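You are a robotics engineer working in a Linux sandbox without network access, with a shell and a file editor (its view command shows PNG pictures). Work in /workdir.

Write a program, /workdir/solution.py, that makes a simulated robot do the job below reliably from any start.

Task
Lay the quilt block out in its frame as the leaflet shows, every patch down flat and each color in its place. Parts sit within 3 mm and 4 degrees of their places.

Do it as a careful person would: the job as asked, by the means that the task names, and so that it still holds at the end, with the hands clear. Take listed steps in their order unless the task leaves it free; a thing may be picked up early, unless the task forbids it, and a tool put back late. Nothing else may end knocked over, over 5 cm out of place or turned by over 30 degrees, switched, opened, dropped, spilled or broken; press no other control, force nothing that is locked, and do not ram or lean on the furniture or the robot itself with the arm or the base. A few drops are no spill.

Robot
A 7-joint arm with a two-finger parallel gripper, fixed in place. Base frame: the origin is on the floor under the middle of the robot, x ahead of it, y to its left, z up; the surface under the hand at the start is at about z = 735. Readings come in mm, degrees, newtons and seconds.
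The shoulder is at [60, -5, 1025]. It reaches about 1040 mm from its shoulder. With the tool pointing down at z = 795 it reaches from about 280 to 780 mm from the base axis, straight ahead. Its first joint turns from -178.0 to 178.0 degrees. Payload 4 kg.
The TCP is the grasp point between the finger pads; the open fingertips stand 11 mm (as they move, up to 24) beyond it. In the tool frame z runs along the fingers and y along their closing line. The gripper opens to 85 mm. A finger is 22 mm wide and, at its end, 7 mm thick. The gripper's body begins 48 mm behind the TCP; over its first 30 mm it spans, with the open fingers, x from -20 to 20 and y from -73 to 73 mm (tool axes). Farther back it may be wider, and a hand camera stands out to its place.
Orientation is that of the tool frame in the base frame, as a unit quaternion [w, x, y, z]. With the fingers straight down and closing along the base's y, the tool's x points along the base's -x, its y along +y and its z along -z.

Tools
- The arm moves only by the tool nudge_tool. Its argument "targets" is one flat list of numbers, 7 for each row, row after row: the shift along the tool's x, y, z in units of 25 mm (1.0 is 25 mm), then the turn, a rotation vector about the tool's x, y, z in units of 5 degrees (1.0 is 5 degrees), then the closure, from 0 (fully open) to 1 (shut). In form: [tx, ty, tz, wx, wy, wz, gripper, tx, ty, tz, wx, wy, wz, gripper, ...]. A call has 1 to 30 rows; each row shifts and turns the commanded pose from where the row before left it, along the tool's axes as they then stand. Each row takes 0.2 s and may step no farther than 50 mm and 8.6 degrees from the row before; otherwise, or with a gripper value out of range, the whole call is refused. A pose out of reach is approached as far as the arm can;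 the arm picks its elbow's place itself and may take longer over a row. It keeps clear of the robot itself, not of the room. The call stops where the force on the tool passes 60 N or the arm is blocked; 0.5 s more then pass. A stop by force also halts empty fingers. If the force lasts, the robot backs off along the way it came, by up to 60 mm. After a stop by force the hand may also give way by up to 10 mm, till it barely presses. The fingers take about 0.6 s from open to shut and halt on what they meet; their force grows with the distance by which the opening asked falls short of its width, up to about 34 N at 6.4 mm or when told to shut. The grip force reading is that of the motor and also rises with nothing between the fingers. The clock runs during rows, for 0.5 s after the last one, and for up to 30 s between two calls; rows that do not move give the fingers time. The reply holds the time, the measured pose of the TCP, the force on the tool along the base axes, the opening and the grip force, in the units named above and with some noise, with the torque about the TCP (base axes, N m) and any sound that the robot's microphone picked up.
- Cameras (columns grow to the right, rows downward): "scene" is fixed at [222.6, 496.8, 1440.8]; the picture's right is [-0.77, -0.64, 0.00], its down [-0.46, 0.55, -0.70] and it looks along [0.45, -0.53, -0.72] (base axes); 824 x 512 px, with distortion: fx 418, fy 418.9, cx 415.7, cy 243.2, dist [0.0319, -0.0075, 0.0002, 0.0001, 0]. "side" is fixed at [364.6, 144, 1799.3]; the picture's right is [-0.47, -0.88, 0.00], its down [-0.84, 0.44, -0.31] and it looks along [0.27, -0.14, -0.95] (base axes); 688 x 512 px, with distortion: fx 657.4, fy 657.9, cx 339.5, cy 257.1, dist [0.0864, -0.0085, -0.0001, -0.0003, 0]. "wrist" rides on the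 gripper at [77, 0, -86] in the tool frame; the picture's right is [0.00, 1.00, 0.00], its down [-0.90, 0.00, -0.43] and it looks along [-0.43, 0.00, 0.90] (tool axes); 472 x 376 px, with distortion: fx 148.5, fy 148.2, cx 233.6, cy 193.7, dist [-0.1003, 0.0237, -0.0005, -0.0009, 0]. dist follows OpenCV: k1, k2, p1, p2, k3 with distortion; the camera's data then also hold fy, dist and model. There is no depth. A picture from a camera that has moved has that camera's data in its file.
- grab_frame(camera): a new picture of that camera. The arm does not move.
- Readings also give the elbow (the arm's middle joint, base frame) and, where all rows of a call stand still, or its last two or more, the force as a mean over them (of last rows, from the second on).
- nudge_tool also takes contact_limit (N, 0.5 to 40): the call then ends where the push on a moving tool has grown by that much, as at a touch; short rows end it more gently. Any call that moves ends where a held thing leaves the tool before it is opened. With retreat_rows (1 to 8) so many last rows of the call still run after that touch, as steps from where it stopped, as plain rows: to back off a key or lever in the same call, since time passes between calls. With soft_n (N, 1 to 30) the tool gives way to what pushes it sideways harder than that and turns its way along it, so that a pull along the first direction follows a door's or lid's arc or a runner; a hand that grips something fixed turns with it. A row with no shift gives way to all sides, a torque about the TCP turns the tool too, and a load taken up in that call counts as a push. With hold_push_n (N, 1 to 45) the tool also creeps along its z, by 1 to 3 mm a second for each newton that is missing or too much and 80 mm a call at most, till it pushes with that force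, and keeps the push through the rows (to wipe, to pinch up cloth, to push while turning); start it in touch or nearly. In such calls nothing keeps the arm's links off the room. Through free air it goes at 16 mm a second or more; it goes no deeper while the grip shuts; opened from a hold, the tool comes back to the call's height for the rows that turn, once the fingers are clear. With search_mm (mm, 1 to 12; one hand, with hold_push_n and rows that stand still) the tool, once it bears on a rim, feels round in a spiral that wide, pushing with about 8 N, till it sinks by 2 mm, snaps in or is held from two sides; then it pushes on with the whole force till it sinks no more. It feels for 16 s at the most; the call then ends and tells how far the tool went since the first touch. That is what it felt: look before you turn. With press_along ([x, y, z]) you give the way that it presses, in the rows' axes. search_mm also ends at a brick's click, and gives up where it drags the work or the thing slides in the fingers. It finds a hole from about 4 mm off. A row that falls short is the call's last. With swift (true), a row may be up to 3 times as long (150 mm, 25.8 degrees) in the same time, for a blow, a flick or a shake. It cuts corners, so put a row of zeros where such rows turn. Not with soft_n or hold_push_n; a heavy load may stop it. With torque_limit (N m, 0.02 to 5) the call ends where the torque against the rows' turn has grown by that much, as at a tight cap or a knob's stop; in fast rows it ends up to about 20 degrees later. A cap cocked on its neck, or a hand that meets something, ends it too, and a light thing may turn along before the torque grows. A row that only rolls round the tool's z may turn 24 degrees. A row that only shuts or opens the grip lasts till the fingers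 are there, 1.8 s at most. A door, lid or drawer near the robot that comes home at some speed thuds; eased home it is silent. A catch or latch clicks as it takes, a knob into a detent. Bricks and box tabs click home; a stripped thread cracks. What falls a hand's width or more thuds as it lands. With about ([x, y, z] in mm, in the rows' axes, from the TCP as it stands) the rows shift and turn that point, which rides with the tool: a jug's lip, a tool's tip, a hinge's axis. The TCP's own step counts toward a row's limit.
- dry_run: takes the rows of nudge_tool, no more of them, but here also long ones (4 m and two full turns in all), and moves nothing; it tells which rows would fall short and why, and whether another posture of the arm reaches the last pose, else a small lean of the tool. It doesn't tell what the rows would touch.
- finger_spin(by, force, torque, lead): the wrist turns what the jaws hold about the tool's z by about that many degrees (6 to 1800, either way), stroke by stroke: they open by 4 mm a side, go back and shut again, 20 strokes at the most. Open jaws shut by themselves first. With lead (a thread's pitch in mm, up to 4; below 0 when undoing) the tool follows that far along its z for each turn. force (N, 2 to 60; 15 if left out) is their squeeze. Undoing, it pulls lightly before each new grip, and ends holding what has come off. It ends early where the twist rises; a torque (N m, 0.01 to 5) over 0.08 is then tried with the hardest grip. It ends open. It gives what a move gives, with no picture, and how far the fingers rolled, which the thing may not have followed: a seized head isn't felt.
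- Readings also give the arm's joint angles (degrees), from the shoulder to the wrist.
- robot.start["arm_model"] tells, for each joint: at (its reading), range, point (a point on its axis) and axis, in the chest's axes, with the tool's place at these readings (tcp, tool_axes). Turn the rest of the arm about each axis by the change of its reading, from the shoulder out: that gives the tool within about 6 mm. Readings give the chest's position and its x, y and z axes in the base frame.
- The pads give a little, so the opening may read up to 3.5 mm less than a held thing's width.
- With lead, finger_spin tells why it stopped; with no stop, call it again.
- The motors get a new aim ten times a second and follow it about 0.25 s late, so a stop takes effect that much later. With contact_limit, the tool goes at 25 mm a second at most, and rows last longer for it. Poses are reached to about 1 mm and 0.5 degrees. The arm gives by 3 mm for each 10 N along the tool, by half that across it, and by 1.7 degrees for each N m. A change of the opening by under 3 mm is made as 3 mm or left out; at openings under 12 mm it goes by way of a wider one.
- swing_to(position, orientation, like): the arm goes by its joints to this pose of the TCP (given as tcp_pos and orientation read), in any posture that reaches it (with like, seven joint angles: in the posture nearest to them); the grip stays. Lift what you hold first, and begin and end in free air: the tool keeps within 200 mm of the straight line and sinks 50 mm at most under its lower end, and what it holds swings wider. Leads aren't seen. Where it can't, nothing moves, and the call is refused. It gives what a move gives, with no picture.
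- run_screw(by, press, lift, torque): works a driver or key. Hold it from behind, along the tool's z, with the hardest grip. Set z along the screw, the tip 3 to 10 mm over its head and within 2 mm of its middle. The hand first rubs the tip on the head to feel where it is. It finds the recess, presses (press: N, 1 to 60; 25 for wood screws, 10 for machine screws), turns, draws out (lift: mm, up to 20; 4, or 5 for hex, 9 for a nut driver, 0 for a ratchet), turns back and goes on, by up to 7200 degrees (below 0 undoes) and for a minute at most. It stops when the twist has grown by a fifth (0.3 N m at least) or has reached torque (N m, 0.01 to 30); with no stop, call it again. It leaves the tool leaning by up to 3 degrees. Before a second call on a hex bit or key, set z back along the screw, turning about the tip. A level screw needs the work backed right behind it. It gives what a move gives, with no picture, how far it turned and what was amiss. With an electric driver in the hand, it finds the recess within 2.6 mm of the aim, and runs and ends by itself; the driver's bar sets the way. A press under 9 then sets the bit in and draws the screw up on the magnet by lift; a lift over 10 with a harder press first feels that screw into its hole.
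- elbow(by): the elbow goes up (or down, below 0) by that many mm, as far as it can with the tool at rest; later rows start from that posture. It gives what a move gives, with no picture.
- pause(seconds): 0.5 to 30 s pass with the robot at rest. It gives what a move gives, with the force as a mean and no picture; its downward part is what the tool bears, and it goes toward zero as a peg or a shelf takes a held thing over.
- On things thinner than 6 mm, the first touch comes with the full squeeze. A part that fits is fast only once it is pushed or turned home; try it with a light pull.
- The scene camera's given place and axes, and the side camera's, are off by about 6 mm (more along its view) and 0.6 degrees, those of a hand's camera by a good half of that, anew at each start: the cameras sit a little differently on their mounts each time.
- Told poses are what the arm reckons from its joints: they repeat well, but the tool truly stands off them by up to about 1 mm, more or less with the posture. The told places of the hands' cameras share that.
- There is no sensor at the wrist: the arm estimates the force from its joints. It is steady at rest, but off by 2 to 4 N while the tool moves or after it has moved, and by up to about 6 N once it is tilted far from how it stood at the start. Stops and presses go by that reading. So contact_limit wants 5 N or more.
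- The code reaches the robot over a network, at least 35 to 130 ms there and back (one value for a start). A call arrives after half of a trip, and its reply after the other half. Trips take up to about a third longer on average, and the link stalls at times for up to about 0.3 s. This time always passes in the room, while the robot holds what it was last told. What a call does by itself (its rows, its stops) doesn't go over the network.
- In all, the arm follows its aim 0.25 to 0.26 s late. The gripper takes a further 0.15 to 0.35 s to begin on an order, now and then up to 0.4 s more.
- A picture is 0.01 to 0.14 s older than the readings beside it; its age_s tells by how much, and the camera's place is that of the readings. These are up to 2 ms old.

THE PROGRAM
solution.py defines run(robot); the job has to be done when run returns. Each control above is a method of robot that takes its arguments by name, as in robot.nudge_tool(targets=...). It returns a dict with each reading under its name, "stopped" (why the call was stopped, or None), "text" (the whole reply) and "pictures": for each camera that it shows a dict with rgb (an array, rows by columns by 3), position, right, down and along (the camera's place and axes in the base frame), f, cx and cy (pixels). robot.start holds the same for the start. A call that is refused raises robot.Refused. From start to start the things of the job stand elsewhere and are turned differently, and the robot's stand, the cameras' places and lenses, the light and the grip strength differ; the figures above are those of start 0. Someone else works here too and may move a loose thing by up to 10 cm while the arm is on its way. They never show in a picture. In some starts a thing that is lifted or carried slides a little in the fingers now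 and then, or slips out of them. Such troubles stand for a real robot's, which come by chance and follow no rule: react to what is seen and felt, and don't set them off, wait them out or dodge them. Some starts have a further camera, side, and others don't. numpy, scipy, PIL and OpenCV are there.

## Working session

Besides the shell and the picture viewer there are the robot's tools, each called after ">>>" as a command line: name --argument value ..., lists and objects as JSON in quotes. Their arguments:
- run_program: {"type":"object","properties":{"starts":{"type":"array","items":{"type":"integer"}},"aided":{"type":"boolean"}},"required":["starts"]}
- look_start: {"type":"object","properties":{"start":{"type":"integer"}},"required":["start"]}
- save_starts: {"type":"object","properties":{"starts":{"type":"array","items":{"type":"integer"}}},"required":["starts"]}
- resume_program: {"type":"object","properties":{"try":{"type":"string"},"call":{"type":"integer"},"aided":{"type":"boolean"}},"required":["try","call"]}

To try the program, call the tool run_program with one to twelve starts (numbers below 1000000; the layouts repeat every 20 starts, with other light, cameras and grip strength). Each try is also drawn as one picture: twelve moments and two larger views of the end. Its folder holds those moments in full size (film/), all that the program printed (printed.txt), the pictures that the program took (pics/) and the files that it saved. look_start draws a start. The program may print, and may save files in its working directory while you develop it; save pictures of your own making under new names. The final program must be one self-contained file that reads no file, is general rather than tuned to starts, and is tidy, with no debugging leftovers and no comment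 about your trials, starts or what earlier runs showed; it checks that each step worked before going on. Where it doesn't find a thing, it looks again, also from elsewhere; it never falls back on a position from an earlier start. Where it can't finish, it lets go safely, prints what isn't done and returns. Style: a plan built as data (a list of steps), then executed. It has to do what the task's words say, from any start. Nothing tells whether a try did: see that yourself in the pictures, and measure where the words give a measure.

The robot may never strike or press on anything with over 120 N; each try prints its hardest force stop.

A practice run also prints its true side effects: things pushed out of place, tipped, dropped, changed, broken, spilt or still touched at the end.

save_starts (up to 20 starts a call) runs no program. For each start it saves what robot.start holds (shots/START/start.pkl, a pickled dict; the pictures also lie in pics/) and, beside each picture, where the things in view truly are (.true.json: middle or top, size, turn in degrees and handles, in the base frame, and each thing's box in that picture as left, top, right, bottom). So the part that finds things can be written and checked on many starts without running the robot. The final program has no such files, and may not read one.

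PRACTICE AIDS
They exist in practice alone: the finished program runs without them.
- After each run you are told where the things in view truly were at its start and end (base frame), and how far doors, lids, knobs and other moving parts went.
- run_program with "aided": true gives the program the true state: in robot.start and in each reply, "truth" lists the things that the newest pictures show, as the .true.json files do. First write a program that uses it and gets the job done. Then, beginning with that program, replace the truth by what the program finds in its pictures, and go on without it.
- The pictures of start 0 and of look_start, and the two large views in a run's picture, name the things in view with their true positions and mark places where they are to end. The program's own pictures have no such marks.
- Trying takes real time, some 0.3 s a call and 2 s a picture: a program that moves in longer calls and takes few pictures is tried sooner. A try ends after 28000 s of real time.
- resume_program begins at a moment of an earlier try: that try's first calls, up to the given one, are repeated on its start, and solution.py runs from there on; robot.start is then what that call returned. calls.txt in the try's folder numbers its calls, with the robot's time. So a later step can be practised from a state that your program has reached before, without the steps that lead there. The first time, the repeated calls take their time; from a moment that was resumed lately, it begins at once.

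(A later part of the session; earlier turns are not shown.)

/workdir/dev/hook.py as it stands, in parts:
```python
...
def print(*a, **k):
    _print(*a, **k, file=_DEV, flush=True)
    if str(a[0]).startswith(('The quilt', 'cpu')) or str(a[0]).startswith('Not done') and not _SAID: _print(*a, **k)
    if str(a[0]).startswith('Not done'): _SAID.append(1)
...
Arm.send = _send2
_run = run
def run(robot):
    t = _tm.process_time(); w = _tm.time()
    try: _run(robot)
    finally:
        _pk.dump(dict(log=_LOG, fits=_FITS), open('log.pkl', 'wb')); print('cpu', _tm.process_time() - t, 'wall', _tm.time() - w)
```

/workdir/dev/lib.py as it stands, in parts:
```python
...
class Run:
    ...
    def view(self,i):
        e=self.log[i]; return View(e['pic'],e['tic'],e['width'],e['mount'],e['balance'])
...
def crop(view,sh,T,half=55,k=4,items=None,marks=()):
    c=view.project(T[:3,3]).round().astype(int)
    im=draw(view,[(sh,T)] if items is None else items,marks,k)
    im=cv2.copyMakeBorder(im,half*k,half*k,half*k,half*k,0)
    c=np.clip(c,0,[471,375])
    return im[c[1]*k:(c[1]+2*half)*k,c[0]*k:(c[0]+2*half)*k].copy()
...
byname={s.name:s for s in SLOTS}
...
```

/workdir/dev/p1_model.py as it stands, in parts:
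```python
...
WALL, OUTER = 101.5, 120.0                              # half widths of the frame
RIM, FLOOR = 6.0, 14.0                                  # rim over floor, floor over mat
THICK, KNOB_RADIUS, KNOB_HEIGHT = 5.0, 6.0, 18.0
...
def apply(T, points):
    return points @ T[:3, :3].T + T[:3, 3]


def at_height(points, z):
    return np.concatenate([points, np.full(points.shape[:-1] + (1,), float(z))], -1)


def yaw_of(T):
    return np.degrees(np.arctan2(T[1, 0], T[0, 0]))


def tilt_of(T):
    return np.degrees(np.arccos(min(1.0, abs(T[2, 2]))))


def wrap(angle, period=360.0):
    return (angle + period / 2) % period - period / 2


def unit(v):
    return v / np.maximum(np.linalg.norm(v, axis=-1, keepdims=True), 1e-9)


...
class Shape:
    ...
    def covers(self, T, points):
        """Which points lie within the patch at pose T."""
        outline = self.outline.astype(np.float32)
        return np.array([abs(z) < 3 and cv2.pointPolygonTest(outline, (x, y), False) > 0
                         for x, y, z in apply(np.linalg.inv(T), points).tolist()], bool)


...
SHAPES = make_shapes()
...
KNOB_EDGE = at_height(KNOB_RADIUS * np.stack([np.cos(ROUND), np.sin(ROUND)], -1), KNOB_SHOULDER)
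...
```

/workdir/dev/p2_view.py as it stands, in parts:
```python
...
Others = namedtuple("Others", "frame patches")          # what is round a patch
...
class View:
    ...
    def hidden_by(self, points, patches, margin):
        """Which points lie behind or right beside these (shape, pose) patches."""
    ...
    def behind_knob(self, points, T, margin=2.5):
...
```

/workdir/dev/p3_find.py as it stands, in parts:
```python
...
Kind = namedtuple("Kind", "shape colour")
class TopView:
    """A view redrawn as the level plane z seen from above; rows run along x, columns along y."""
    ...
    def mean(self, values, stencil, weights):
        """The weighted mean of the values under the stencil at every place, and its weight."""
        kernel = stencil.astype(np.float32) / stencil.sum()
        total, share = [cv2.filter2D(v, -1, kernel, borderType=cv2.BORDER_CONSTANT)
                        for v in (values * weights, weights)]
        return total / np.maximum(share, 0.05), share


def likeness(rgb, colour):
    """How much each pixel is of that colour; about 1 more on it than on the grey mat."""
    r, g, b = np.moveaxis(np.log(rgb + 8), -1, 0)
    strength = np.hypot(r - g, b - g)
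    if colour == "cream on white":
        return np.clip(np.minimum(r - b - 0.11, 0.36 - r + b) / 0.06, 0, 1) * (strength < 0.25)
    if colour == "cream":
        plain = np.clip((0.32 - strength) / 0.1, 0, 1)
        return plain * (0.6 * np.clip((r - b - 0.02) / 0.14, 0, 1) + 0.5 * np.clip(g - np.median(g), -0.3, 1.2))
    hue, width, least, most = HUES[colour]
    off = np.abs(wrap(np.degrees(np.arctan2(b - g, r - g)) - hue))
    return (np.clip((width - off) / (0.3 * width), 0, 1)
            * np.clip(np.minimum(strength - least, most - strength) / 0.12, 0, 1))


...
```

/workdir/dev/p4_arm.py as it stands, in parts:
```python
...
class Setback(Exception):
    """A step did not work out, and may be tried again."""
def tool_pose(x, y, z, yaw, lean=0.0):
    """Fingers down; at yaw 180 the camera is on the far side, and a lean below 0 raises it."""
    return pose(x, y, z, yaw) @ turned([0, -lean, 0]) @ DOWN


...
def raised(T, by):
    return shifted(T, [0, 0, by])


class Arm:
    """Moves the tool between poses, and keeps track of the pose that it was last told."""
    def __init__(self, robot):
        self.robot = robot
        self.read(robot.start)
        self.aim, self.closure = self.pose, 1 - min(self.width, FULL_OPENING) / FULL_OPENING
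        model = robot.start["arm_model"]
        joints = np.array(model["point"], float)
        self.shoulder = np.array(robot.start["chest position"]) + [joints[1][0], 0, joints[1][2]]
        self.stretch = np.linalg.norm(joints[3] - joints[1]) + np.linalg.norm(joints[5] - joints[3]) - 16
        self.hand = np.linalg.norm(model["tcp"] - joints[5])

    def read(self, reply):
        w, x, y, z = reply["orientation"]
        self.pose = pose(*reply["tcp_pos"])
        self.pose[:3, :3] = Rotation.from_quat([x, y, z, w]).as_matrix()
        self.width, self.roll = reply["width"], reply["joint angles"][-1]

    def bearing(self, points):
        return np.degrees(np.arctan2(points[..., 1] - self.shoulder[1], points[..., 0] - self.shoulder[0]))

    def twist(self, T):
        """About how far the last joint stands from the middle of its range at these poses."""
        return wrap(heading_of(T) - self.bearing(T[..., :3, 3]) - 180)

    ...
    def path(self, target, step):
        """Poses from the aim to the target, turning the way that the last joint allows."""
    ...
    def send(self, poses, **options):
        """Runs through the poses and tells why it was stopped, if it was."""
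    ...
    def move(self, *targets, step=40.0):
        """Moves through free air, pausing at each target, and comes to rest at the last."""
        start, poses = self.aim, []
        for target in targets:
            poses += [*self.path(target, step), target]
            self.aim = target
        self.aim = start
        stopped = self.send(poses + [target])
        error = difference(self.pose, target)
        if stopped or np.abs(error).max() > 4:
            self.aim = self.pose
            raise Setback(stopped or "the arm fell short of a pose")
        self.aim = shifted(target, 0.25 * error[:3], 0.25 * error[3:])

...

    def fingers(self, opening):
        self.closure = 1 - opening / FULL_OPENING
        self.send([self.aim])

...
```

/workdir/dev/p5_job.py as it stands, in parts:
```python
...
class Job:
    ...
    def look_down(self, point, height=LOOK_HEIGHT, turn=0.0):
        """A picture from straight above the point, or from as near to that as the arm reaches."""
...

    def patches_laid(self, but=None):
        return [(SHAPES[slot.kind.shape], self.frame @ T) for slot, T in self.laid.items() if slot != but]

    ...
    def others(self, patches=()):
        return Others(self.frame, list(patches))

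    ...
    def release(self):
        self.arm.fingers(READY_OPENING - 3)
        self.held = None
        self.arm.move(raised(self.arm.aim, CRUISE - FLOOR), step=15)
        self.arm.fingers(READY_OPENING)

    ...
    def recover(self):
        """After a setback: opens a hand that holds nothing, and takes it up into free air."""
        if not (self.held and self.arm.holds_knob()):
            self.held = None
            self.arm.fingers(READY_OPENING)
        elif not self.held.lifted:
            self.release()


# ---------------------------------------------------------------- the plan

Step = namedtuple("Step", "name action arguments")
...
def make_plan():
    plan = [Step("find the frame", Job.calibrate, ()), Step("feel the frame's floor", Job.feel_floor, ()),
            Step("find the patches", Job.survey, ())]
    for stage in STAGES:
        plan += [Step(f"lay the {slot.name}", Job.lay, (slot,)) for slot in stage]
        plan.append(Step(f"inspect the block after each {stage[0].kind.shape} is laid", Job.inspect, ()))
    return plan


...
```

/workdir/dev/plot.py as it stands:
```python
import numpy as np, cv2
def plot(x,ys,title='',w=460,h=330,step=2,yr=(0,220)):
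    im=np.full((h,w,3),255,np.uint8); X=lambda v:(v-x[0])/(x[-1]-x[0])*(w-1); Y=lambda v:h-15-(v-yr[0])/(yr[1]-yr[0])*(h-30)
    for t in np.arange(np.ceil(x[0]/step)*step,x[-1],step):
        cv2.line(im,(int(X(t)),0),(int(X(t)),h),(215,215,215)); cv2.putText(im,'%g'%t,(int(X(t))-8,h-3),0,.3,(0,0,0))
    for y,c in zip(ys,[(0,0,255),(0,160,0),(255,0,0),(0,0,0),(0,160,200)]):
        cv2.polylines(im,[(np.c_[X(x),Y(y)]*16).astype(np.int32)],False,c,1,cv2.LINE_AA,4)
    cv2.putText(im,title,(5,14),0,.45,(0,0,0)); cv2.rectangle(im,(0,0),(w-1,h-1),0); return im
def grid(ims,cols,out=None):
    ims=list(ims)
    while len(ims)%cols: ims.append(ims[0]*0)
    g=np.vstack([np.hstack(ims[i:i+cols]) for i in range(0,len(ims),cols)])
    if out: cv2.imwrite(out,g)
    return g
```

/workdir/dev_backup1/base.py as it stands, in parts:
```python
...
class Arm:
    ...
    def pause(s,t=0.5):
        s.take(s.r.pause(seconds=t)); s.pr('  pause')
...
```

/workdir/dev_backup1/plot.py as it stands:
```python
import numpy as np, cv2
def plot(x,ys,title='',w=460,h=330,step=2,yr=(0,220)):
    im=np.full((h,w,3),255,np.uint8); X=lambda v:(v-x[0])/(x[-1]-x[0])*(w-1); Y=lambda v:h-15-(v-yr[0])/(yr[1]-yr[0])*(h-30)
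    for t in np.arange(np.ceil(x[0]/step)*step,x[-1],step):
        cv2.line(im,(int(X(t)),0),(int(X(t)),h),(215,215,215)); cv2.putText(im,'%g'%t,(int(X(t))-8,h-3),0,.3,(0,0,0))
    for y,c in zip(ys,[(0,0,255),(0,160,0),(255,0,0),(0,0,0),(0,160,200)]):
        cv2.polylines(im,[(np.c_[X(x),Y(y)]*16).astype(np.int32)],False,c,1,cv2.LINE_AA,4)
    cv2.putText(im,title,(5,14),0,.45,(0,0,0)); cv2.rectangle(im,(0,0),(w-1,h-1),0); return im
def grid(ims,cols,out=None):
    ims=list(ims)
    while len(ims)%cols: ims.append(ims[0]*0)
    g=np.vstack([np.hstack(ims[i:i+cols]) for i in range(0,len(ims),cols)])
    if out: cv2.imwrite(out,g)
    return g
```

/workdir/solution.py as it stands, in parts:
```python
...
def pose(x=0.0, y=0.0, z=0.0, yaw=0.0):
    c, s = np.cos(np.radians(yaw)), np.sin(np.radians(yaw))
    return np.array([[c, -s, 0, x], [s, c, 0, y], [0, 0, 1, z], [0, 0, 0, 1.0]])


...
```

View /workdir/runs/008_start8/film.png

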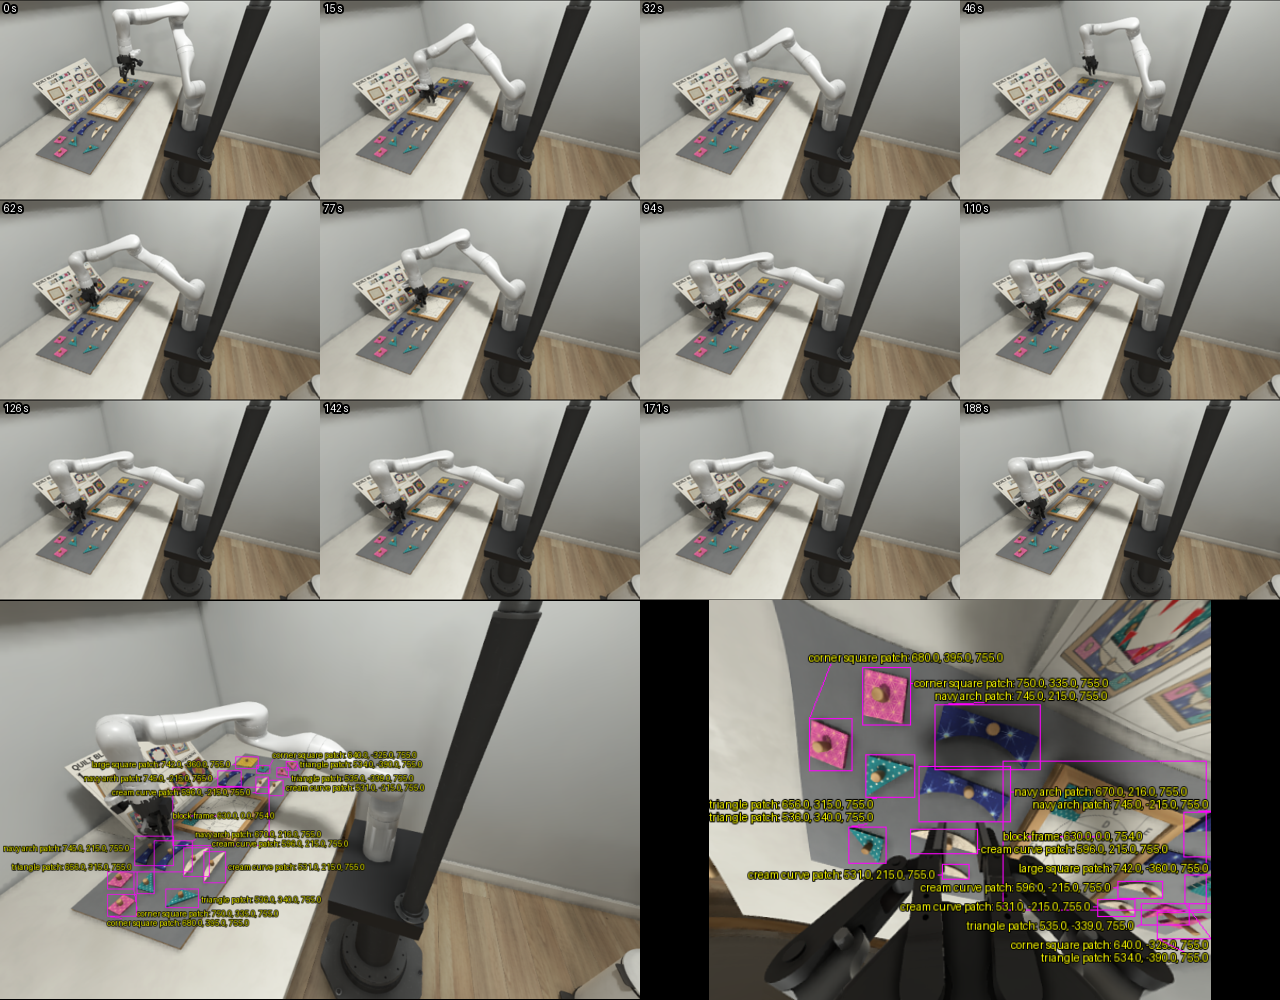

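```bash
cd /workdir/dev; tail -n 4 ../runs/008_start8/calls.txt; python3 - <<'E'
import pickle
d=pickle.load(open('/workdir/shots/8/start.pkl','rb')); print(d['arm_model']['range'])
def sub(f,a,b):
    s=open(f).read(); assert s.count(a)==1,(f,a,s.count(a)); open(f,'w').write(s.replace(a,b))
sub('p4_arm.py','''    def fingers(self, opening):
''','''    def unwind(self, target, least):
        """Rises to the least height and swings to the target with the elbow up and the wrist straight."""
        if self.pose[2, 3] < least:
            self.send(list(self.path(raised(self.aim, least + 10 - self.aim[2, 3]), 25.0)) + [self.aim] * 0)
        x, y, z, w = Rotation.from_matrix(target[:3, :3]).as_quat().tolist()
        posture = [float(self.bearing(target[:3, 3])), 25.0, 0.0, 85.0, 0.0, 70.0, float(self.twist(target))]
        self.read(self.robot.swing_to(position=target[:3, 3].tolist(), orientation=[w, x, y, z], like=posture))
        self.aim, self.wound = self.pose, False

    def fingers(self, opening):
''')
sub('p4_arm.py',' + [self.aim] * 0)',')')
sub('p4_arm.py','''            self.aim = self.pose
            raise Setback(stopped or "the arm fell short of a pose")
''','''            self.aim, self.wound = self.pose, not stopped
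            raise Setback(stopped or "the arm fell short of a pose")
''')
sub('p4_arm.py','''        model = robot.start["arm_model"]
''','''        self.wound = False                              # whether a joint may be at its limit
        model = robot.start["arm_model"]
''')
sub('p5_job.py','''    def patches_laid(self''','''    def unwind(self):
        self.arm.unwind(tool_pose(500, 0, self.mat + 270, 180), self.mat + 170)

    def patches_laid(self''')
sub('p5_job.py','''        elif not self.held.lifted:
            self.release()
''','''        elif not self.held.lifted:
            self.release()
        if self.arm.wound:
            self.unwind()
''')
sub('p5_job.py','''    plan = [Step("find the frame", Job.calibrate, ()), Step("feel the frame's floor", Job.feel_floor, ()),
            Step("find the patches", Job.survey, ())]''','''    plan = [Step("bring the arm to the front", Job.unwind, ()), Step("find the frame", Job.calibrate, ()),
            Step("feel the frame's floor", Job.feel_floor, ()), Step("find the patches", Job.survey, ())]''')
sub('hook.py','''_run = run
''','''_read = Arm.read
def _read2(self, reply):
    _read(self, reply); _J.append(np.r_[reply['joint angles'], self.pose[:3, 3]])
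_J = []
Arm.read = _read2
_run = run
''')
sub('hook.py','dict(log=_LOG, fits=_FITS)','dict(log=_LOG, fits=_FITS, joints=np.array(_J))')
E
cat p[0-9]_*.py > ../solution.py; cat >> ../solution.py <<'E'

def run(robot):
    np.set_printoptions(suppress=True, precision=1, linewidth=200)
    job = Job(robot); print('at resume', robot.start['joint angles'], robot.start['tcp_pos'])
    job.unwind(); r = robot.pause(seconds=0.5); print(r['joint angles'], r['tcp_pos'], r['t'])
    for p in [(750, 335), (742, -360), (530, 0)]:
        job.look_down(p); r = robot.pause(seconds=0.5); print(r['joint angles'], r['tcp_pos'])
E
```

```text
84 180.5 s grab_frame
85 186.2 s nudge_tool
86 187.0 s nudge_tool
87 187.8 s nudge_tool
[[-175.0, 175.0], [-126.0, 126.0], [-175.0, 175.0], [2.0, 145.0], [-175.0, 175.0], [-117.0, 117.0], [-175.0, 175.0]]
```

>>> resume_program --try "008_start8" --call 80 --aided true

```text
start 8: the program crashed; ended at 172 s after 0 calls; force stops 0; side effects: none; picture: runs/009_start8/film.png
truly, at the start (base frame, mm): block frame middle [630.0, 0.0, 754.0], turned -90.0 degrees; large square patch middle [742.0, -360.0, 755.0], turned -86.0 degrees; triangle patch middle [656.0, 315.0, 755.0], turned 2.0 degrees; cream curve patch middle [596.0, 215.0, 755.0], turned -92.0 degrees; navy arch patch middle [745.0, 215.0, 755.0], turned -88.0 degrees; corner square patch middle [750.0, 335.0, 755.0], turned -85.0 degrees; triangle patch middle [535.0, -339.0, 755.0], turned -2.0 degrees; cream curve patch middle [531.0, 215.0, 755.0], turned -87.0 degrees; navy arch patch middle [670.0, 216.0, 755.0], turned -93.0 degrees; corner square patch middle [640.0, -325.0, 755.0], turned -94.0 degrees; triangle patch middle [536.0, 340.0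, 755.0], turned -93.0 degrees; cream curve patch middle [596.0, -215.0, 755.0], turned -88.0 degrees; navy arch patch middle [745.0, -215.0, 755.0], turned -92.0 degrees; corner square patch middle [680.0, 395.0, 755.0], turned -96.0 degrees; triangle patch middle [534.0, -390.0, 755.0], turned -178.0 degrees; cream curve patch middle [531.0, -215.0, 755.0], turned -93.0 degrees
truly, at the end (base frame, mm): block frame middle [630.0, 0.0, 754.0], turned -90.0 degrees; large square patch middle [742.0, -360.0, 755.0], turned -86.0 degrees; triangle patch middle [656.0, 315.0, 755.0], turned 2.0 degrees; cream curve patch middle [596.0, 215.0, 755.0], turned -92.0 degrees; navy arch patch middle [745.0, 215.0, 755.0], turned -88.0 degrees; corner square patch middle [750.0, 335.0, 755.0], turned -85.0 degrees; triangle patch middle [535.0, -339.0, 755.0], turned -2.0 degrees; cream curve patch middle [531.0, 215.0, 755.0], turned -87.0 degrees; navy arch patch middle [670.0, 216.0, 755.0], turned -93.0 degrees; corner square patch middle [640.0, -325.0, 755.0], turned -94.0 degrees; triangle patch middle [536.0, 340.0, 755.0], turned -93.0 degrees; cream curve patch middle [596.0, -215.0, 755.0], turned -88.0 degrees; navy arch patch middle [745.0, -215.0, 755.0], turned -92.0 degrees; corner square patch middle [680.0, 395.0, 755.0], turned -96.0 degrees; triangle patch middle [534.0, -390.0, 755.0], turned -178.0 degrees; cream curve patch middle [531.0, -215.0, 755.0], turned -93.0 degrees
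Traceback (most recent call last):
  File "solution.py", line 1298, in run
    job = Job(robot); print('at resume', robot.start['joint angles'], robot.start['tcp_pos'])
  File "solution.py", line 846, in __init__
    self.tool_in_camera = np.linalg.inv(camera_pose(robot.start["pictures"]["wrist"])) @ self.arm.pose
                                                    ~~~~~~~~~~~~~~~~~~~~~~~^^^^^^^^^
KeyError: 'wrist'
```

>>> resume_program --try "008_start8" --call 84 --aided true

```text
start 8: the program ran to its end; ended at 203 s after 11 calls; force stops 0; side effects: none; picture: runs/010_start8/film.png
truly, at the start (base frame, mm): block frame middle [630.0, 0.0, 754.0], turned -90.0 degrees; large square patch middle [742.0, -360.0, 755.0], turned -86.0 degrees; triangle patch middle [656.0, 315.0, 755.0], turned 2.0 degrees; cream curve patch middle [596.0, 215.0, 755.0], turned -92.0 degrees; navy arch patch middle [745.0, 215.0, 755.0], turned -88.0 degrees; corner square patch middle [750.0, 335.0, 755.0], turned -85.0 degrees; triangle patch middle [535.0, -339.0, 755.0], turned -2.0 degrees; cream curve patch middle [531.0, 215.0, 755.0], turned -87.0 degrees; navy arch patch middle [670.0, 216.0, 755.0], turned -93.0 degrees; corner square patch middle [640.0, -325.0, 755.0], turned -94.0 degrees; triangle patch middle [536.0, 340.0, 755.0], turned -93.0 degrees; cream curve patch middle [596.0, -215.0, 755.0], turned -88.0 degrees; navy arch patch middle [745.0, -215.0, 755.0], turned -92.0 degrees; corner square patch middle [680.0, 395.0, 755.0], turned -96.0 degrees; triangle patch middle [534.0, -390.0, 755.0], turned -178.0 degrees; cream curve patch middle [531.0, -215.0, 755.0], turned -93.0 degrees
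truly, at the end (base frame, mm): block frame middle [630.0, 0.0, 754.0], turned -90.0 degrees; large square patch middle [742.0, -360.0, 755.0], turned -86.0 degrees; triangle patch middle [656.0, 315.0, 755.0], turned 2.0 degrees; cream curve patch middle [596.0, 215.0, 755.0], turned -92.0 degrees; navy arch patch middle [745.0, 215.0, 755.0], turned -88.0 degrees; corner square patch middle [750.0, 335.0, 755.0], turned -85.0 degrees; triangle patch middle [535.0, -339.0, 755.0], turned -2.0 degrees; cream curve patch middle [531.0, 215.0, 755.0], turned -87.0 degrees; navy arch patch middle [670.0, 216.0, 755.0], turned -93.0 degrees; corner square patch middle [640.0, -325.0, 755.0], turned -94.0 degrees; triangle patch middle [536.0, 340.0, 755.0], turned -93.0 degrees; cream curve patch middle [596.0, -215.0, 755.0], turned -88.0 degrees; navy arch patch middle [745.0, -215.0, 755.0], turned -92.0 degrees; corner square patch middle [680.0, 395.0, 755.0], turned -96.0 degrees; triangle patch middle [534.0, -390.0, 755.0], turned -178.0 degrees; cream curve patch middle [531.0, -215.0, 755.0], turned -93.0 degrees
at resume [121.7, -72.9, 82.7, 70.4, 76.0, 102.3, -41.4] [575.0, -254.5, 918.0]
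[0.0, 19.5, 0.3, 88.5, 0.0, 71.8, 0.2] [500.3, -0.5, 1014.3] 188.6
[24.4, 65.5, -5.3, 36.7, 4.8, 78.0, -1.4] [679.8, 302.2, 825.9]
[-26.6, 66.1, 4.7, 35.0, -4.3, 79.1, 1.4] [673.2, -323.4, 824.8]
[-1.9, 29.8, -2.4, 114.3, 1.9, 35.9, -2.0] [452.8, 0.4, 826.3]
```

```bash
cd /workdir/dev; cat > t25.py <<'E'
from lib import *
cases=[('008_start0',67,(536,14,778)),('008_start1',90,(589,136,757)),('008_start22',90,(620,21,768)),('008_start22',119,(616,-175,754)),('008_start24',96,(589,170,756)),('008_start9',145,(578,-112,774))]
ims=[]
for name,i,c in cases:
    R=Run(name); print(name,[(j,R.log[j]['who'][1:3]) for j in range(i,i+6)])
    for j in range(i,i+5):
        v=R.view(j); d=np.linalg.norm(v.eye-c); half=int(75*148/d)+5
        im=crop(v,None,pose(*c),half,4,items=[]); ims.append(cv2.resize(im,(300,300),interpolation=cv2.INTER_CUBIC))
grid(ims,5,'/workdir/v/a.png')
E
python3 t25.py | cut -c1-250
```

```text
008_start0 [(67, ['survey', 'choose']), (68, ['survey', 'choose']), (69, ['survey', 'choose']), (70, ['examine', 'take']), (71, ['take', 'lay']), (72, ['survey', 'choose'])]
008_start1 [(90, ['survey', 'choose']), (91, ['survey', 'choose']), (92, ['survey', 'choose']), (93, ['examine', 'take']), (94, ['take', 'lay']), (95, ['survey', 'choose'])]
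008_start22 [(90, ['survey', 'choose']), (91, ['survey', 'choose']), (92, ['survey', 'choose']), (93, ['examine', 'take']), (94, ['take', 'lay']), (95, ['survey', 'choose'])]
008_start22 [(119, ['survey', 'choose']), (120, ['survey', 'choose']), (121, ['survey', 'choose']), (122, ['examine', 'take']), (123, ['take', 'lay']), (124, ['survey', 'choose'])]
008_start24 [(96, ['survey', 'choose']), (97, ['survey', 'choose']), (98, ['survey', 'choose']), (99, ['examine', 'take']), (100, ['take', 'lay']), (101, ['survey', 'choose'])]
008_start9 [(145, ['survey', 'choose']), (146, ['survey', 'choose']), (147, ['survey', 'choose']), (148, ['examine', 'take']), (149, ['take', 'lay']), (150, ['survey', 'choose'])]
```

View /workdir/v/a.png

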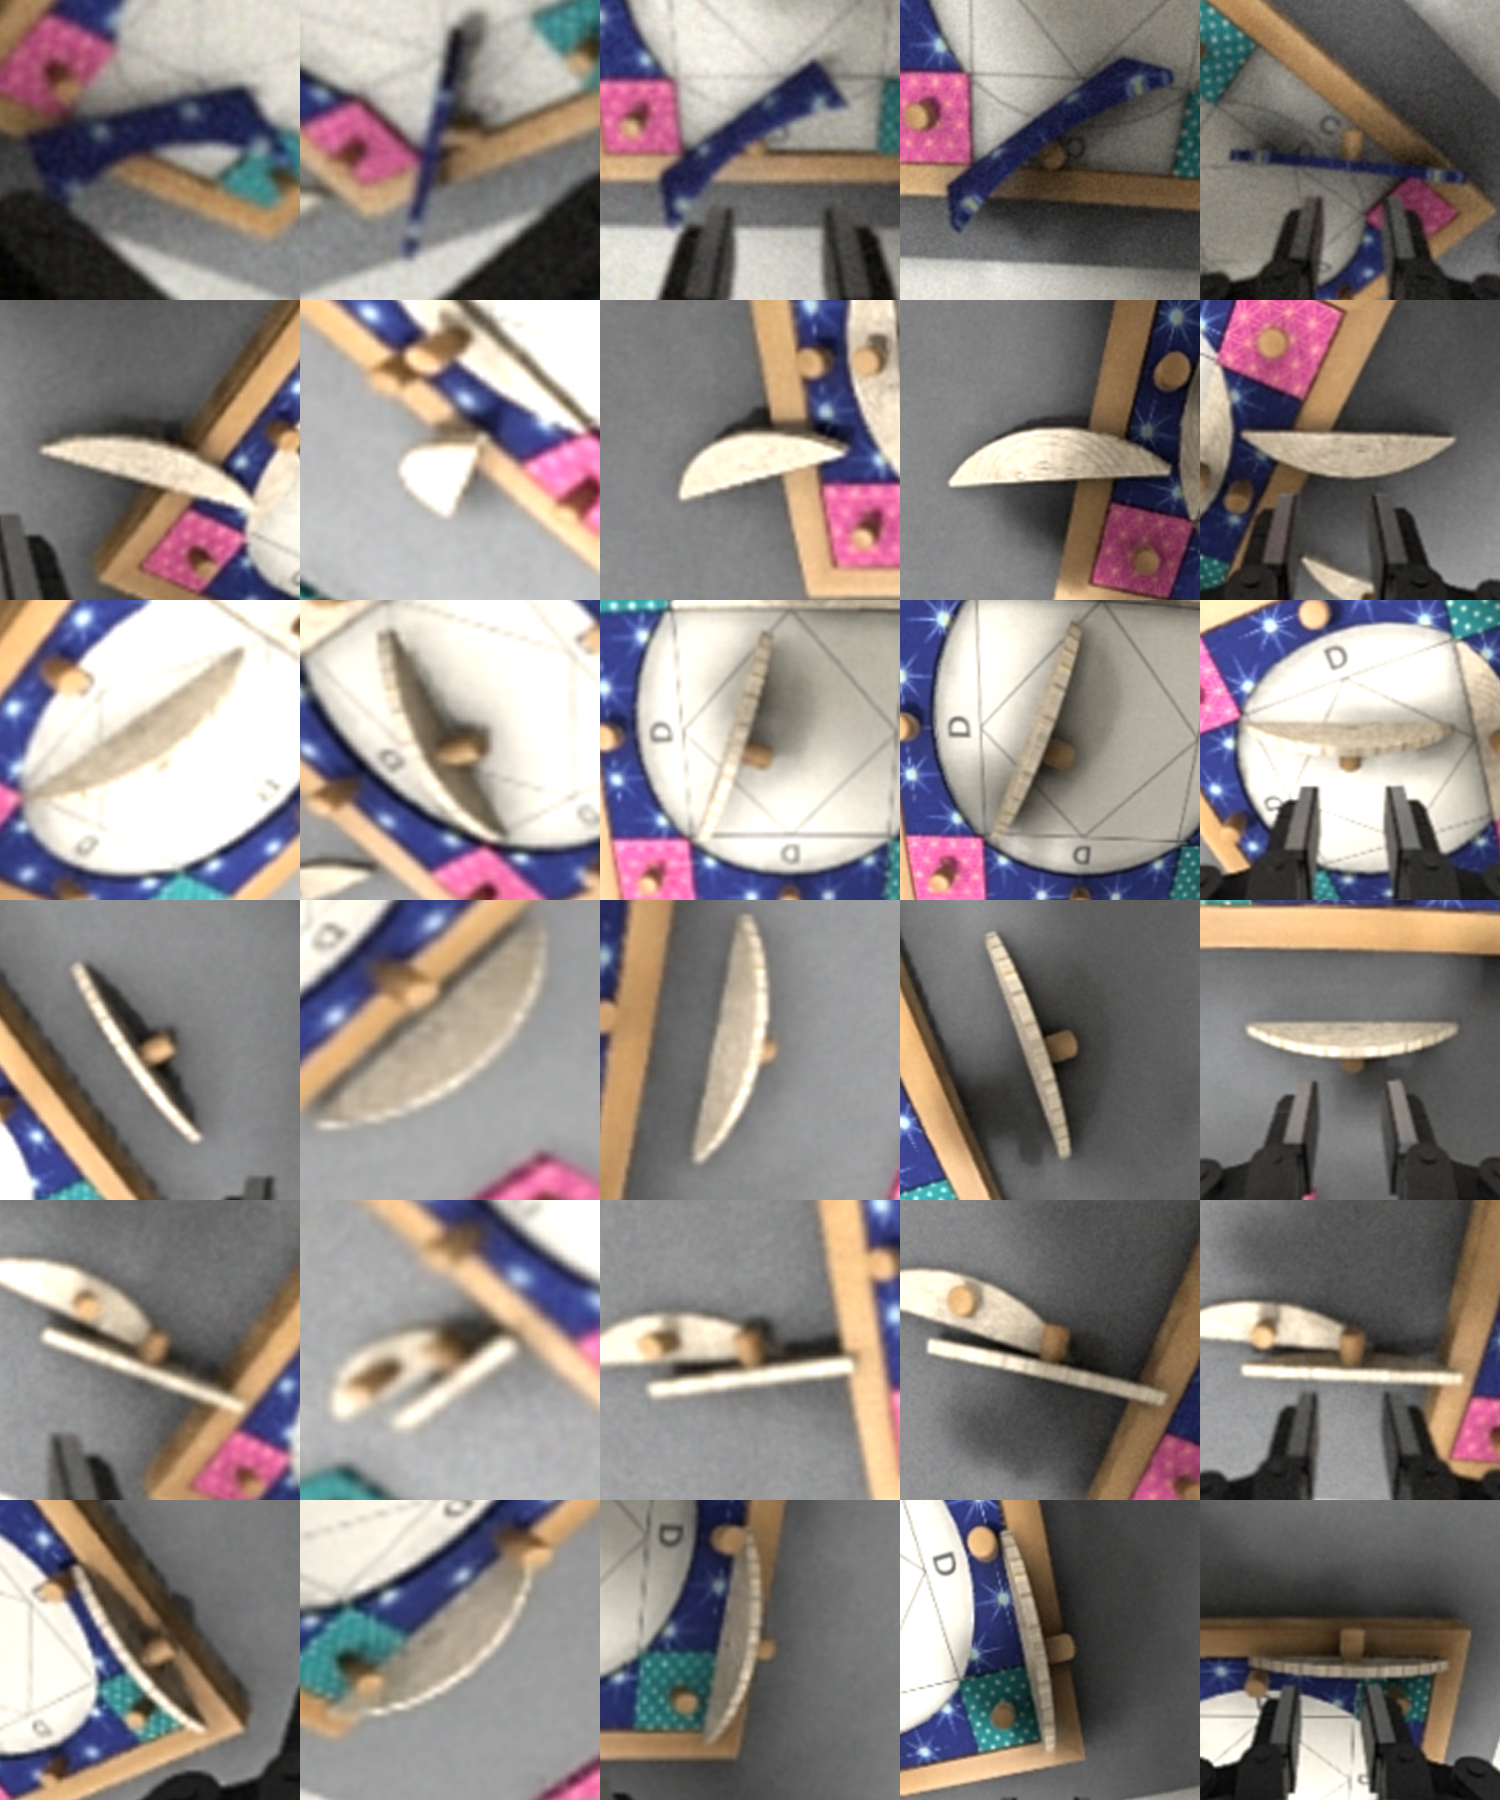

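```bash
cd /workdir/dev; cat >> p3_find.py <<'E'


def surface_of(shape):
    """Points all over a patch, their outward normals scaled by area, and which lie on the knob."""
    step = np.sqrt(cv2.contourArea(shape.outline.astype(np.float32)) / 45)
    grid = at_height(step * np.mgrid[-12:13, -12:13].reshape(2, -1).T + (step / 4, 0), 0.0)
    face, up = grid[shape.covers(np.eye(4), grid)], np.array([0, 0, 1.0])
    parts = [(face, up * step ** 2), (face - THICK * up, -up * step ** 2),
             (shape.pieces[:, 4] - THICK / 2 * up, shape.normals * THICK * 12)]
    plate, ring = sum(len(points) for points, _ in parts), KNOB_EDGE[:, 4] * [1, 1, 0]
    parts += [(ring + z * up, unit(ring) * 32) for z in (5, 13)] + [(0.6 * ring[::2] + KNOB_HEIGHT * up, up * 22)]
    points, normals = [np.concatenate(part) for part in zip(*[np.broadcast_arrays(*part) for part in parts])]
    return points, normals, np.arange(len(points)) >= plate


class Evidence:
    """What one view says for and against a patch of this kind being seen near a place.

    A colour that the frame or a known patch would show there anyway says nothing."""

    def __init__(self, view, kind, place, others):
        top = TopView(view, place[2], (place[0] - 120, place[0] + 120, place[1] - 120, place[1] + 120), 1.0)
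        self.eye, self.corner = view.eye, top.points[0, 0]
        eye, points = [apply(np.linalg.inv(others.frame), p) for p in (view.eye, top.points)]
        out = [np.abs(eye + (points - eye) * (z - eye[2]) / (points[..., 2:] - eye[2]))[..., :2].max(-1)
               for z in (RIM, 0, -FLOOR)]
        rim = (np.max(out[:2], 0) > WALL - 2) & (np.min(out, 0) < OUTER + 2)
        knobs = np.any([rim] + [view.behind_knob(top.points, T, 1.5) for _, T in others.patches], 0)
        like, wood = likeness(top.rgb, kind.colour), likeness(top.rgb, "wood")
        if kind.colour == "cream":
            like = np.maximum(likeness(top.rgb, "cream on white"), np.clip(1.7 * like, 0, 1) * (out[0] > WALL))
        usual = view.hidden_by(top.points, others.patches, 1)
        alike = [(shape, T) for shape, T in others.patches if shape.name == kind.shape or kind.colour in ("teal", "pink")]
        plate = np.minimum(2 * like - 1, 1 - view.hidden_by(top.points, alike, 1))
        knob = 2 * np.minimum(2 * wood - 1, 1 - knobs)
        self.maps = np.float32([np.maximum(plate, wood * ~rim - 1), knob, np.maximum(knob, 2 * like - 2)]) * top.seen

    def blurred(self, by):
        return np.stack([cv2.GaussianBlur(layer, (0, 0), by) for layer in self.maps])

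    def weigh(self, maps, surface, poses):
        """For each pose: the evidence under the patch's image, and that image's area."""
        points, normals, on_knob = surface
        turn, shift = np.float32(poses[:, :3, :3]), np.float32(poses[:, :3, 3] - self.eye)
        rays = np.float32(points) @ turn.swapaxes(1, 2) + shift[:, None]
        cells = rays[..., :2] * ((self.corner[2] - self.eye[2]) / rays[..., 2:]) + (self.eye - self.corner)[:2] + 0.5
        i, j = np.moveaxis(np.clip(cells, 0, maps.shape[1] - 1).astype(int), -1, 0)
        facing = ((shift / shift[:, 2:])[:, None] @ turn)[:, 0]
        areas = np.maximum(facing @ normals.T, 0)
        return (maps[on_knob * (1 + (facing[:, 2:] < 0)), i, j] * areas).sum(1), areas.sum(1)


def find_any_way_up(views, kind, place, others):
    """The pose of a patch near this place, whichever way up it is, and how well it shows (up to 1)."""
    shape, rng = SHAPES[kind.shape], np.random.default_rng(0)
    surface, evidence = surface_of(shape), [Evidence(view, kind, place, others) for view in views]
    middle, mat = surface[0].mean(0), others.frame[2, 3] - FLOOR

    def weigh(turns, middles):
        poses = np.tile(np.eye(4), (len(middles), 1, 1))
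        poses[:, :3, :3], poses[:, :3, 3] = turns.as_matrix(), middles - turns.apply(middle)
        found, area = np.sum([e.weigh(layers, surface, poses) for e, layers in zip(evidence, maps)], 0)
        sunk = np.maximum(mat - 2 - (poses[:, 2, :3] @ surface[0].T).min(1) - poses[:, 2, 3], 0)
        return found + 0.3 * area - 200 * sunk, found / area, poses

    maps = [e.blurred(3.0) for e in evidence]
    turns = Rotation.from_euler("ZXY", rng.uniform(-1, 1, (40000, 3)) * [180, 35, 180], degrees=True)
    middles = rng.uniform(-1, 1, (40000, 3)) * [35, 35, 20] + [*place[:2], mat + 22]
    score = weigh(turns, middles)[0]
    for keep, blur, reach in ((400, 3.0, 5.0), (150, 2.0, 3.0), (40, 1.0, 1.5), (12, 0.7, 0.7)):
        best = np.argsort(-score)[:keep]
        maps, turns, middles = [e.blurred(blur) for e in evidence], turns[best], middles[best]
        for _ in range(12):
            each = np.arange(keep).repeat(12)
            noise = rng.normal(0, reach, (len(each), 6)) * (rng.random((len(each), 6)) < 0.5)
            noise[::12] = 0
            turns = turns[each] * Rotation.from_rotvec(noise[:, 3:] * [1.5, 5, 1.5], degrees=True)
            middles = middles[each] + noise[:, :3]
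            score, quality, poses = weigh(turns, middles)
            best = score.reshape(keep, 12).argmax(1) + 12 * np.arange(keep)
            turns, middles, score, quality, poses = turns[best], middles[best], score[best], quality[best], poses[best]
    return poses[score.argmax()], quality[score.argmax()]
E
sed -i '/usual = view.hidden_by/d' p3_find.py
cat > t26.py <<'E'
from lib import *
import re
def mid(shape,T):
    o=shape.outline; c=(o.max(0)+o.min(0))/2; return apply(T,np.array([c[0],c[1],6.5]))
ims=[]
for d in sorted(glob.glob('/workdir/runs/008*')):
    name=d.split('/')[-1]; R=None; txt=open(d+'/dev.txt').read()
    for m in re.finditer(r'ODD (.*) patch \[(.*?)\] yaw (\S+) tilt (\S+) .* pic (\d+)',txt):
        i=int(m[5]); c=np.array(eval(m[2])); R=R or Run(name+'/'[:0]) if False else (R or type('X',(Run,),{'__init__':lambda s:s.__dict__.update(pickle.load(open(d+'/log.pkl','rb')))})())
        if i+4>=len(R.log) or [R.log[j]['who'][1] for j in (i,i+3)]!=['survey','examine'] or R.log[i+4]['who'][0]!='examine': continue
        if len(sys.argv)>1 and float(m[4])<float(sys.argv[1]): continue
        e=R.log[i+3]; F=e['frame']; sh=[s for s in SHAPES if s in m[1]][0]
        near=R.view(i+3).eye; 
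        col={'arch':'navy','curve':'cream'}.get(sh) or re.findall(r'\n\w+ \w+ (teal|pink) ',txt[:m.start()])[-1]
        known=[(SHAPES[byname[n].kind.shape],F@U) for n,U in e['laid'].items()]+[(SHAPES[k[0]],U) for k,U in e['loose']]
        views=[R.view(j) for j in range(i,i+5)]; t=time.time()
        T,q=find_any_way_up(views,Kind(sh,col),np.r_[near[:2],F[2,3]+5],Others(F,known))
        print(name,i,sh,col,'true tilt',m[4],'found %.0f'%tilt_of(T),'err',mid(SHAPES[sh],T)-c,'yaw %.0f'%wrap(yaw_of(T)-float(m[3]),90),'q %.2f'%q,'from',(near[:2]-c[:2]).round(),'%.1fs'%(time.time()-t))
E
python3 t26.py
```

```text
008_start0 11 corner square teal true tilt 0 found 8 err [-1.1  -0.14  2.89] yaw 1 q 0.21 from [1. 1.] 4.5s
008_start0 21 corner square pink true tilt 8 found 11 err [ -4.77   2.04 -18.43] yaw -0 q 0.64 from [ 1. -2.] 4.4s
008_start0 31 corner square pink true tilt 8 found 8 err [ -3.58   1.08 -17.15] yaw -1 q 0.62 from [ 2. -1.] 4.3s
008_start0 67 arch navy true tilt 116 found 59 err [-0.73 -0.17 -3.6 ] yaw 7 q 0.46 from [5. 6.] 3.4s
008_start1 67 curve cream true tilt 17 found 13 err [-1.14 -0.6  -0.79] yaw -0 q 0.72 from [-4. -2.] 3.5s
008_start1 90 curve cream true tilt 160 found 16 err [-1.12  0.17 -1.79] yaw 2 q 0.71 from [  2. -17.] 3.6s
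008_start22 37 arch navy true tilt 35 found 30 err [ 1.92 -0.13 -1.91] yaw 0 q 0.68 from [4. 2.] 3.6s
008_start22 81 curve cream true tilt 8 found 8 err [ 0.42 -1.5  -0.96] yaw -1 q 0.82 from [-1. -4.] 3.7s
008_start22 90 curve cream true tilt 104 found 70 err [-0.24  0.08 -2.99] yaw -2 q 0.94 from [5. 1.] 3.8s
008_start22 100 curve cream true tilt 90 found 78 err [-0.04 -1.58 -3.25] yaw 3 q 0.89 from [ 4. -1.] 3.9s
008_start22 105 curve cream true tilt 90 found 6 err [ 68.81 393.17   2.07] yaw 20 q 0.69 from [ 67. 393.] 3.7s
008_start22 119 curve cream true tilt 104 found 59 err [ 0.08 -0.09 -2.2 ] yaw 0 q 0.67 from [-3.  4.] 3.8s
008_start24 41 corner square pink true tilt 11 found 15 err [  3.82   2.36 -17.91] yaw -1 q 0.53 from [3. 4.] 5.0s
008_start24 50 corner square pink true tilt 0 found 5 err [ 0.91  0.31 -0.79] yaw -1 q 0.41 from [4. 6.] 4.8s
008_start24 81 arch navy true tilt 3 found 1 err [-1.21 -2.03  0.88] yaw -3 q 0.71 from [ 6. -4.] 3.7s
008_start24 96 curve cream true tilt 90 found 24 err [-1.65 -0.54  2.57] yaw 1 q 0.62 from [-6.  9.] 3.8s
008_start24 101 curve cream true tilt 90 found 18 err [-1.85  0.14  2.75] yaw 1 q 0.59 from [-4.  2.] 3.9s
008_start24 106 curve cream true tilt 91 found 18 err [-2.2   0.83  2.83] yaw 2 q 0.60 from [-4.  4.] 3.9s
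008_start24 133 curve cream true tilt 23 found 19 err [-1.23 -1.43  0.44] yaw 5 q 0.71 from [0. 4.] 3.9s
008_start25 41 corner square pink true tilt 9 found 6 err [-0.92  0.07 -0.72] yaw 0 q 0.53 from [-0.  2.] 5.0s
008_start25 87 curve cream true tilt 0 found 16 err [-0.27  1.88  1.24] yaw -1 q 0.50 from [  6. -13.] 3.9s
008_start25 92 curve cream true tilt 0 found 7 err [-0.79 -0.29  2.65] yaw 1 q 0.55 from [2. 2.] 3.8s
008_start3 41 arch navy true tilt 0 found 2 err [  0.58   0.6  -12.14] yaw 0 q 0.66 from [12.  0.] 3.8s
008_start9 11 corner square teal true tilt 0 found 4 err [-1.08 -0.71 -0.16] yaw 1 q 0.55 from [4. 1.] 5.3s
008_start9 36 corner square pink true tilt 11 found 7 err [-1.55  0.14 -0.87] yaw -2 q 0.30 from [ 5. -1.] 5.0s
008_start9 45 corner square pink true tilt 9 found 8 err [  1.48  -2.13 -18.03] yaw 2 q 0.79 from [1. 2.] 5.3s
008_start9 88 arch navy true tilt 14 found 8 err [ 1.87 -4.6   2.3 ] yaw -3 q 0.53 from [ 2. -6.] 4.1s
008_start9 97 arch navy true tilt 3 found 5 err [-0.38 -0.34  2.57] yaw -1 q 0.69 from [  0. -11.] 4.1s
008_start9 145 curve cream true tilt 104 found 72 err [ 0.19 -1.22 -1.92] yaw 3 q 0.46 from [14.  3.] 4.0s
008_start9 160 curve cream true tilt 114 found 43 err [ 1.22  1.46 -6.32] yaw 1 q 0.59 from [4. 7.] 3.9s
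```

```bash
cd /workdir/dev; python3 - <<'E'
def sub(f,a,b):
    s=open(f).read(); assert s.count(a)==1,(f,a,s.count(a)); open(f,'w').write(s.replace(a,b))
sub('p3_find.py','''def find_any_way_up(''','''class Relief:
    """The height of the mat, the frame and the known patches round a place."""

    def __init__(self, place, others):
        self.corner = np.round(place[:2]) - 150
        self.heights = np.full((300, 300), others.frame[2, 3] - FLOOR, np.float32)
        square = np.array([(1, 1), (-1, 1), (-1, -1), (1, -1)])
        parts = [(others.frame, at_height(OUTER * square, RIM)), (others.frame, at_height(WALL * square, 0))]
        parts += [(T, at_height(shape.outline, 0)) for shape, T in others.patches]
        for T, outline in parts + [(T, KNOB_EDGE[:, 4]) for _, T in others.patches]:
            points = apply(T, outline)
            cv2.fillPoly(self.heights, [(points[:, 1::-1] - self.corner[::-1]).round().astype(np.int32)], points[0, 2])

    def gap(self, points):
        """How far each point is over what lies under it."""
        i, j = np.moveaxis(np.clip(points[..., :2] - self.corner + 0.5, 0, 299).astype(int), -1, 0)
        return points[..., 2] - self.heights[i, j]


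def find_any_way_up(''')
sub('p3_find.py','''        sunk = np.maximum(mat - 2 - (poses[:, 2, :3] @ surface[0].T).min(1) - poses[:, 2, 3], 0)
        return found + 0.3 * area - 200 * sunk, found / area, poses
''','''        gaps = relief.gap(surface[0] @ poses[:, :3, :3].swapaxes(1, 2) + poses[:, None, :3, 3])
        unreal = np.clip(-gaps - 1.5, 0, 3).sum(1) + np.maximum(gaps.min(1) - 3, 0)
        return found + 0.3 * area - 40 * unreal, found / area, poses
''')
sub('p3_find.py','''    middle, mat = surface[0].mean(0), others.frame[2, 3] - FLOOR
''','''    middle, mat, relief = surface[0].mean(0), others.frame[2, 3] - FLOOR, Relief(place, others)
''')
sub('p1_model.py','np.arccos(min(1.0, abs(T[2, 2])))','np.arccos(np.clip(T[2, 2], -1, 1))')
s=open('t26.py').read()
s=s.replace("time.time()-t))\n","""time.time()-t))
        if np.abs(mid(SHAPES[sh],T)-c).max()>4 and np.abs(mid(SHAPES[sh],T)-c).max()<50 or abs(tilt_of(T)-float(m[4]))>12:
            for v in views:
                half=int(75*148/np.linalg.norm(v.eye-c))+5; ims.append(cv2.resize(crop(v,SHAPES[sh],T,half,4),(260,260)))
if ims: grid(ims[:35],5,'/workdir/v/a.png')
""")
open('t26.py','w').write(s)
E
grep -n "tilt_of" p*.py | cut -c1-120 | grep -v "DEV"; python3 t26.py | cut -d' ' -f1,2,3,5- | awk '{print}' | cut -c5-120
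```

```text
p1_model.py:64:def tilt_of(T):
p5_job.py:309:        print('  examine', fit.pose[:3, 3], round(tilt_of(fit.pose), 1), round(fit.share, 2), fit.count)  
p5_job.py:312:            print('  askew', fit.pose[:3, 3], round(tilt_of(fit.pose), 1), round(fit.share, 2), fit.count)
p5_job.py:316:        if -5 < T[2, 3] - THICK - ground < (3.5 if tilt_of(T) < 2 else 2) and tilt_of(T) < 7:
p5_job.py:320:        print('  grasp', round(grasp.cost, 1), 'lean', round(tilt_of(grasp.grip)), 'twist', self.arm.twist
p5_job.py:330:        self.arm.move(*([raised(above, CRUISE - 24)] if tilt_of(T) > 1 else []), above)
p5_job.py:398:        if self.over_frame(home, 8) or tilt_of(home) > 1:
p5_job.py:443:            if tilt_of(self.held.home) > 1:
start0 11 corner teal true tilt 0 found 8 err [-1.17  0.01  3.68] yaw -0 q 0.21 from [1. 1.] 6.4s
start0 21 corner pink true tilt 8 found 10 err [-2.41 -0.27 -0.2 ] yaw -0 q 0.60 from [ 1. -2.] 6.0s
start0 31 corner pink true tilt 8 found 7 err [-2.36 -1.1  -0.36] yaw 1 q 0.59 from [ 2. -1.] 6.5s
start0 67 arch true tilt 116 found 121 err [-0.47  0.01 -4.23] yaw 8 q 0.46 from [5. 6.] 5.0s
start1 67 curve true tilt 17 found 14 err [-1.08 -0.37 -0.05] yaw -0 q 0.72 from [-4. -2.] 5.2s
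start1 90 curve true tilt 160 found 165 err [-1.46  0.51 -1.08] yaw 3 q 0.71 from [  2. -17.] 5.0s
start22 37 arch true tilt 35 found 29 err [ 1.29 -0.21 -0.7 ] yaw -0 q 0.67 from [4. 2.] 4.8s
start22 81 curve true tilt 8 found 3 err [-0.21 -2.03 -0.3 ] yaw 0 q 0.82 from [-1. -4.] 4.5s
start22 90 curve true tilt 104 found 110 err [-0.21 -0.2  -3.08] yaw -1 q 0.94 from [5. 1.] 4.5s
start22 100 curve true tilt 90 found 102 err [ 0.03 -1.52 -2.56] yaw -3 q 0.90 from [ 4. -1.] 4.3s
start22 105 curve true tilt 90 found 5 err [ 68.7  393.24   2.24] yaw 20 q 0.69 from [ 67. 393.] 4.5s
start22 119 curve true tilt 104 found 124 err [-0.45  0.28 -1.84] yaw -2 q 0.66 from [-3.  4.] 4.3s
start24 41 corner pink true tilt 11 found 11 err [ 0.08  0.49 -0.45] yaw -0 q 0.48 from [3. 4.] 5.3s
start24 50 corner pink true tilt 0 found 3 err [-0.18  2.17  3.3 ] yaw -1 q 0.38 from [4. 6.] 5.3s
start24 81 arch true tilt 3 found 4 err [-0.84  0.39  2.01] yaw -1 q 0.71 from [ 6. -4.] 3.9s
start24 96 curve true tilt 90 found 148 err [-1.27  0.34  4.51] yaw 2 q 0.66 from [-6.  9.] 3.9s
start24 101 curve true tilt 90 found 158 err [-0.88 -0.51  3.81] yaw 1 q 0.60 from [-4.  2.] 3.8s
start24 106 curve true tilt 91 found 158 err [-1.31  0.8   4.04] yaw 0 q 0.60 from [-4.  4.] 4.0s
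start24 133 curve true tilt 23 found 20 err [-1.11 -1.92  0.88] yaw 5 q 0.72 from [0. 4.] 3.9s
start25 41 corner pink true tilt 9 found 8 err [-1.16  0.02 -0.75] yaw -1 q 0.53 from [-0.  2.] 5.0s
start25 87 curve true tilt 0 found 17 err [-1.24  1.94  1.21] yaw -1 q 0.50 from [  6. -13.] 3.7s
start25 92 curve true tilt 0 found 8 err [-0.36 -0.15  3.22] yaw 1 q 0.54 from [2. 2.] 3.9s
start3 41 arch true tilt 0 found 2 err [0.59 0.11 5.23] yaw 1 q 0.61 from [12.  0.] 3.8s
start9 11 corner teal true tilt 0 found 5 err [-0.07 -0.38  0.17] yaw 5 q 0.55 from [4. 1.] 4.9s
start9 36 corner pink true tilt 11 found 8 err [-1.25  0.06  1.8 ] yaw -2 q 0.29 from [ 5. -1.] 5.0s
start9 45 corner pink true tilt 9 found 6 err [ 0.89  0.98 -0.65] yaw 3 q 0.74 from [1. 2.] 4.3s
start9 88 arch true tilt 14 found 10 err [-0.76 -0.43  3.92] yaw -0 q 0.59 from [ 2. -6.] 3.5s
start9 97 arch true tilt 3 found 6 err [0.14 0.35 2.14] yaw 1 q 0.68 from [  0. -11.] 3.4s
start9 145 curve true tilt 104 found 108 err [ 0.21 -1.27 -1.08] yaw -2 q 0.46 from [14.  3.] 3.6s
start9 160 curve true tilt 114 found 120 err [ 0.76 -0.26 -1.27] yaw 1 q 0.62 from [4. 7.] 3.4s
```

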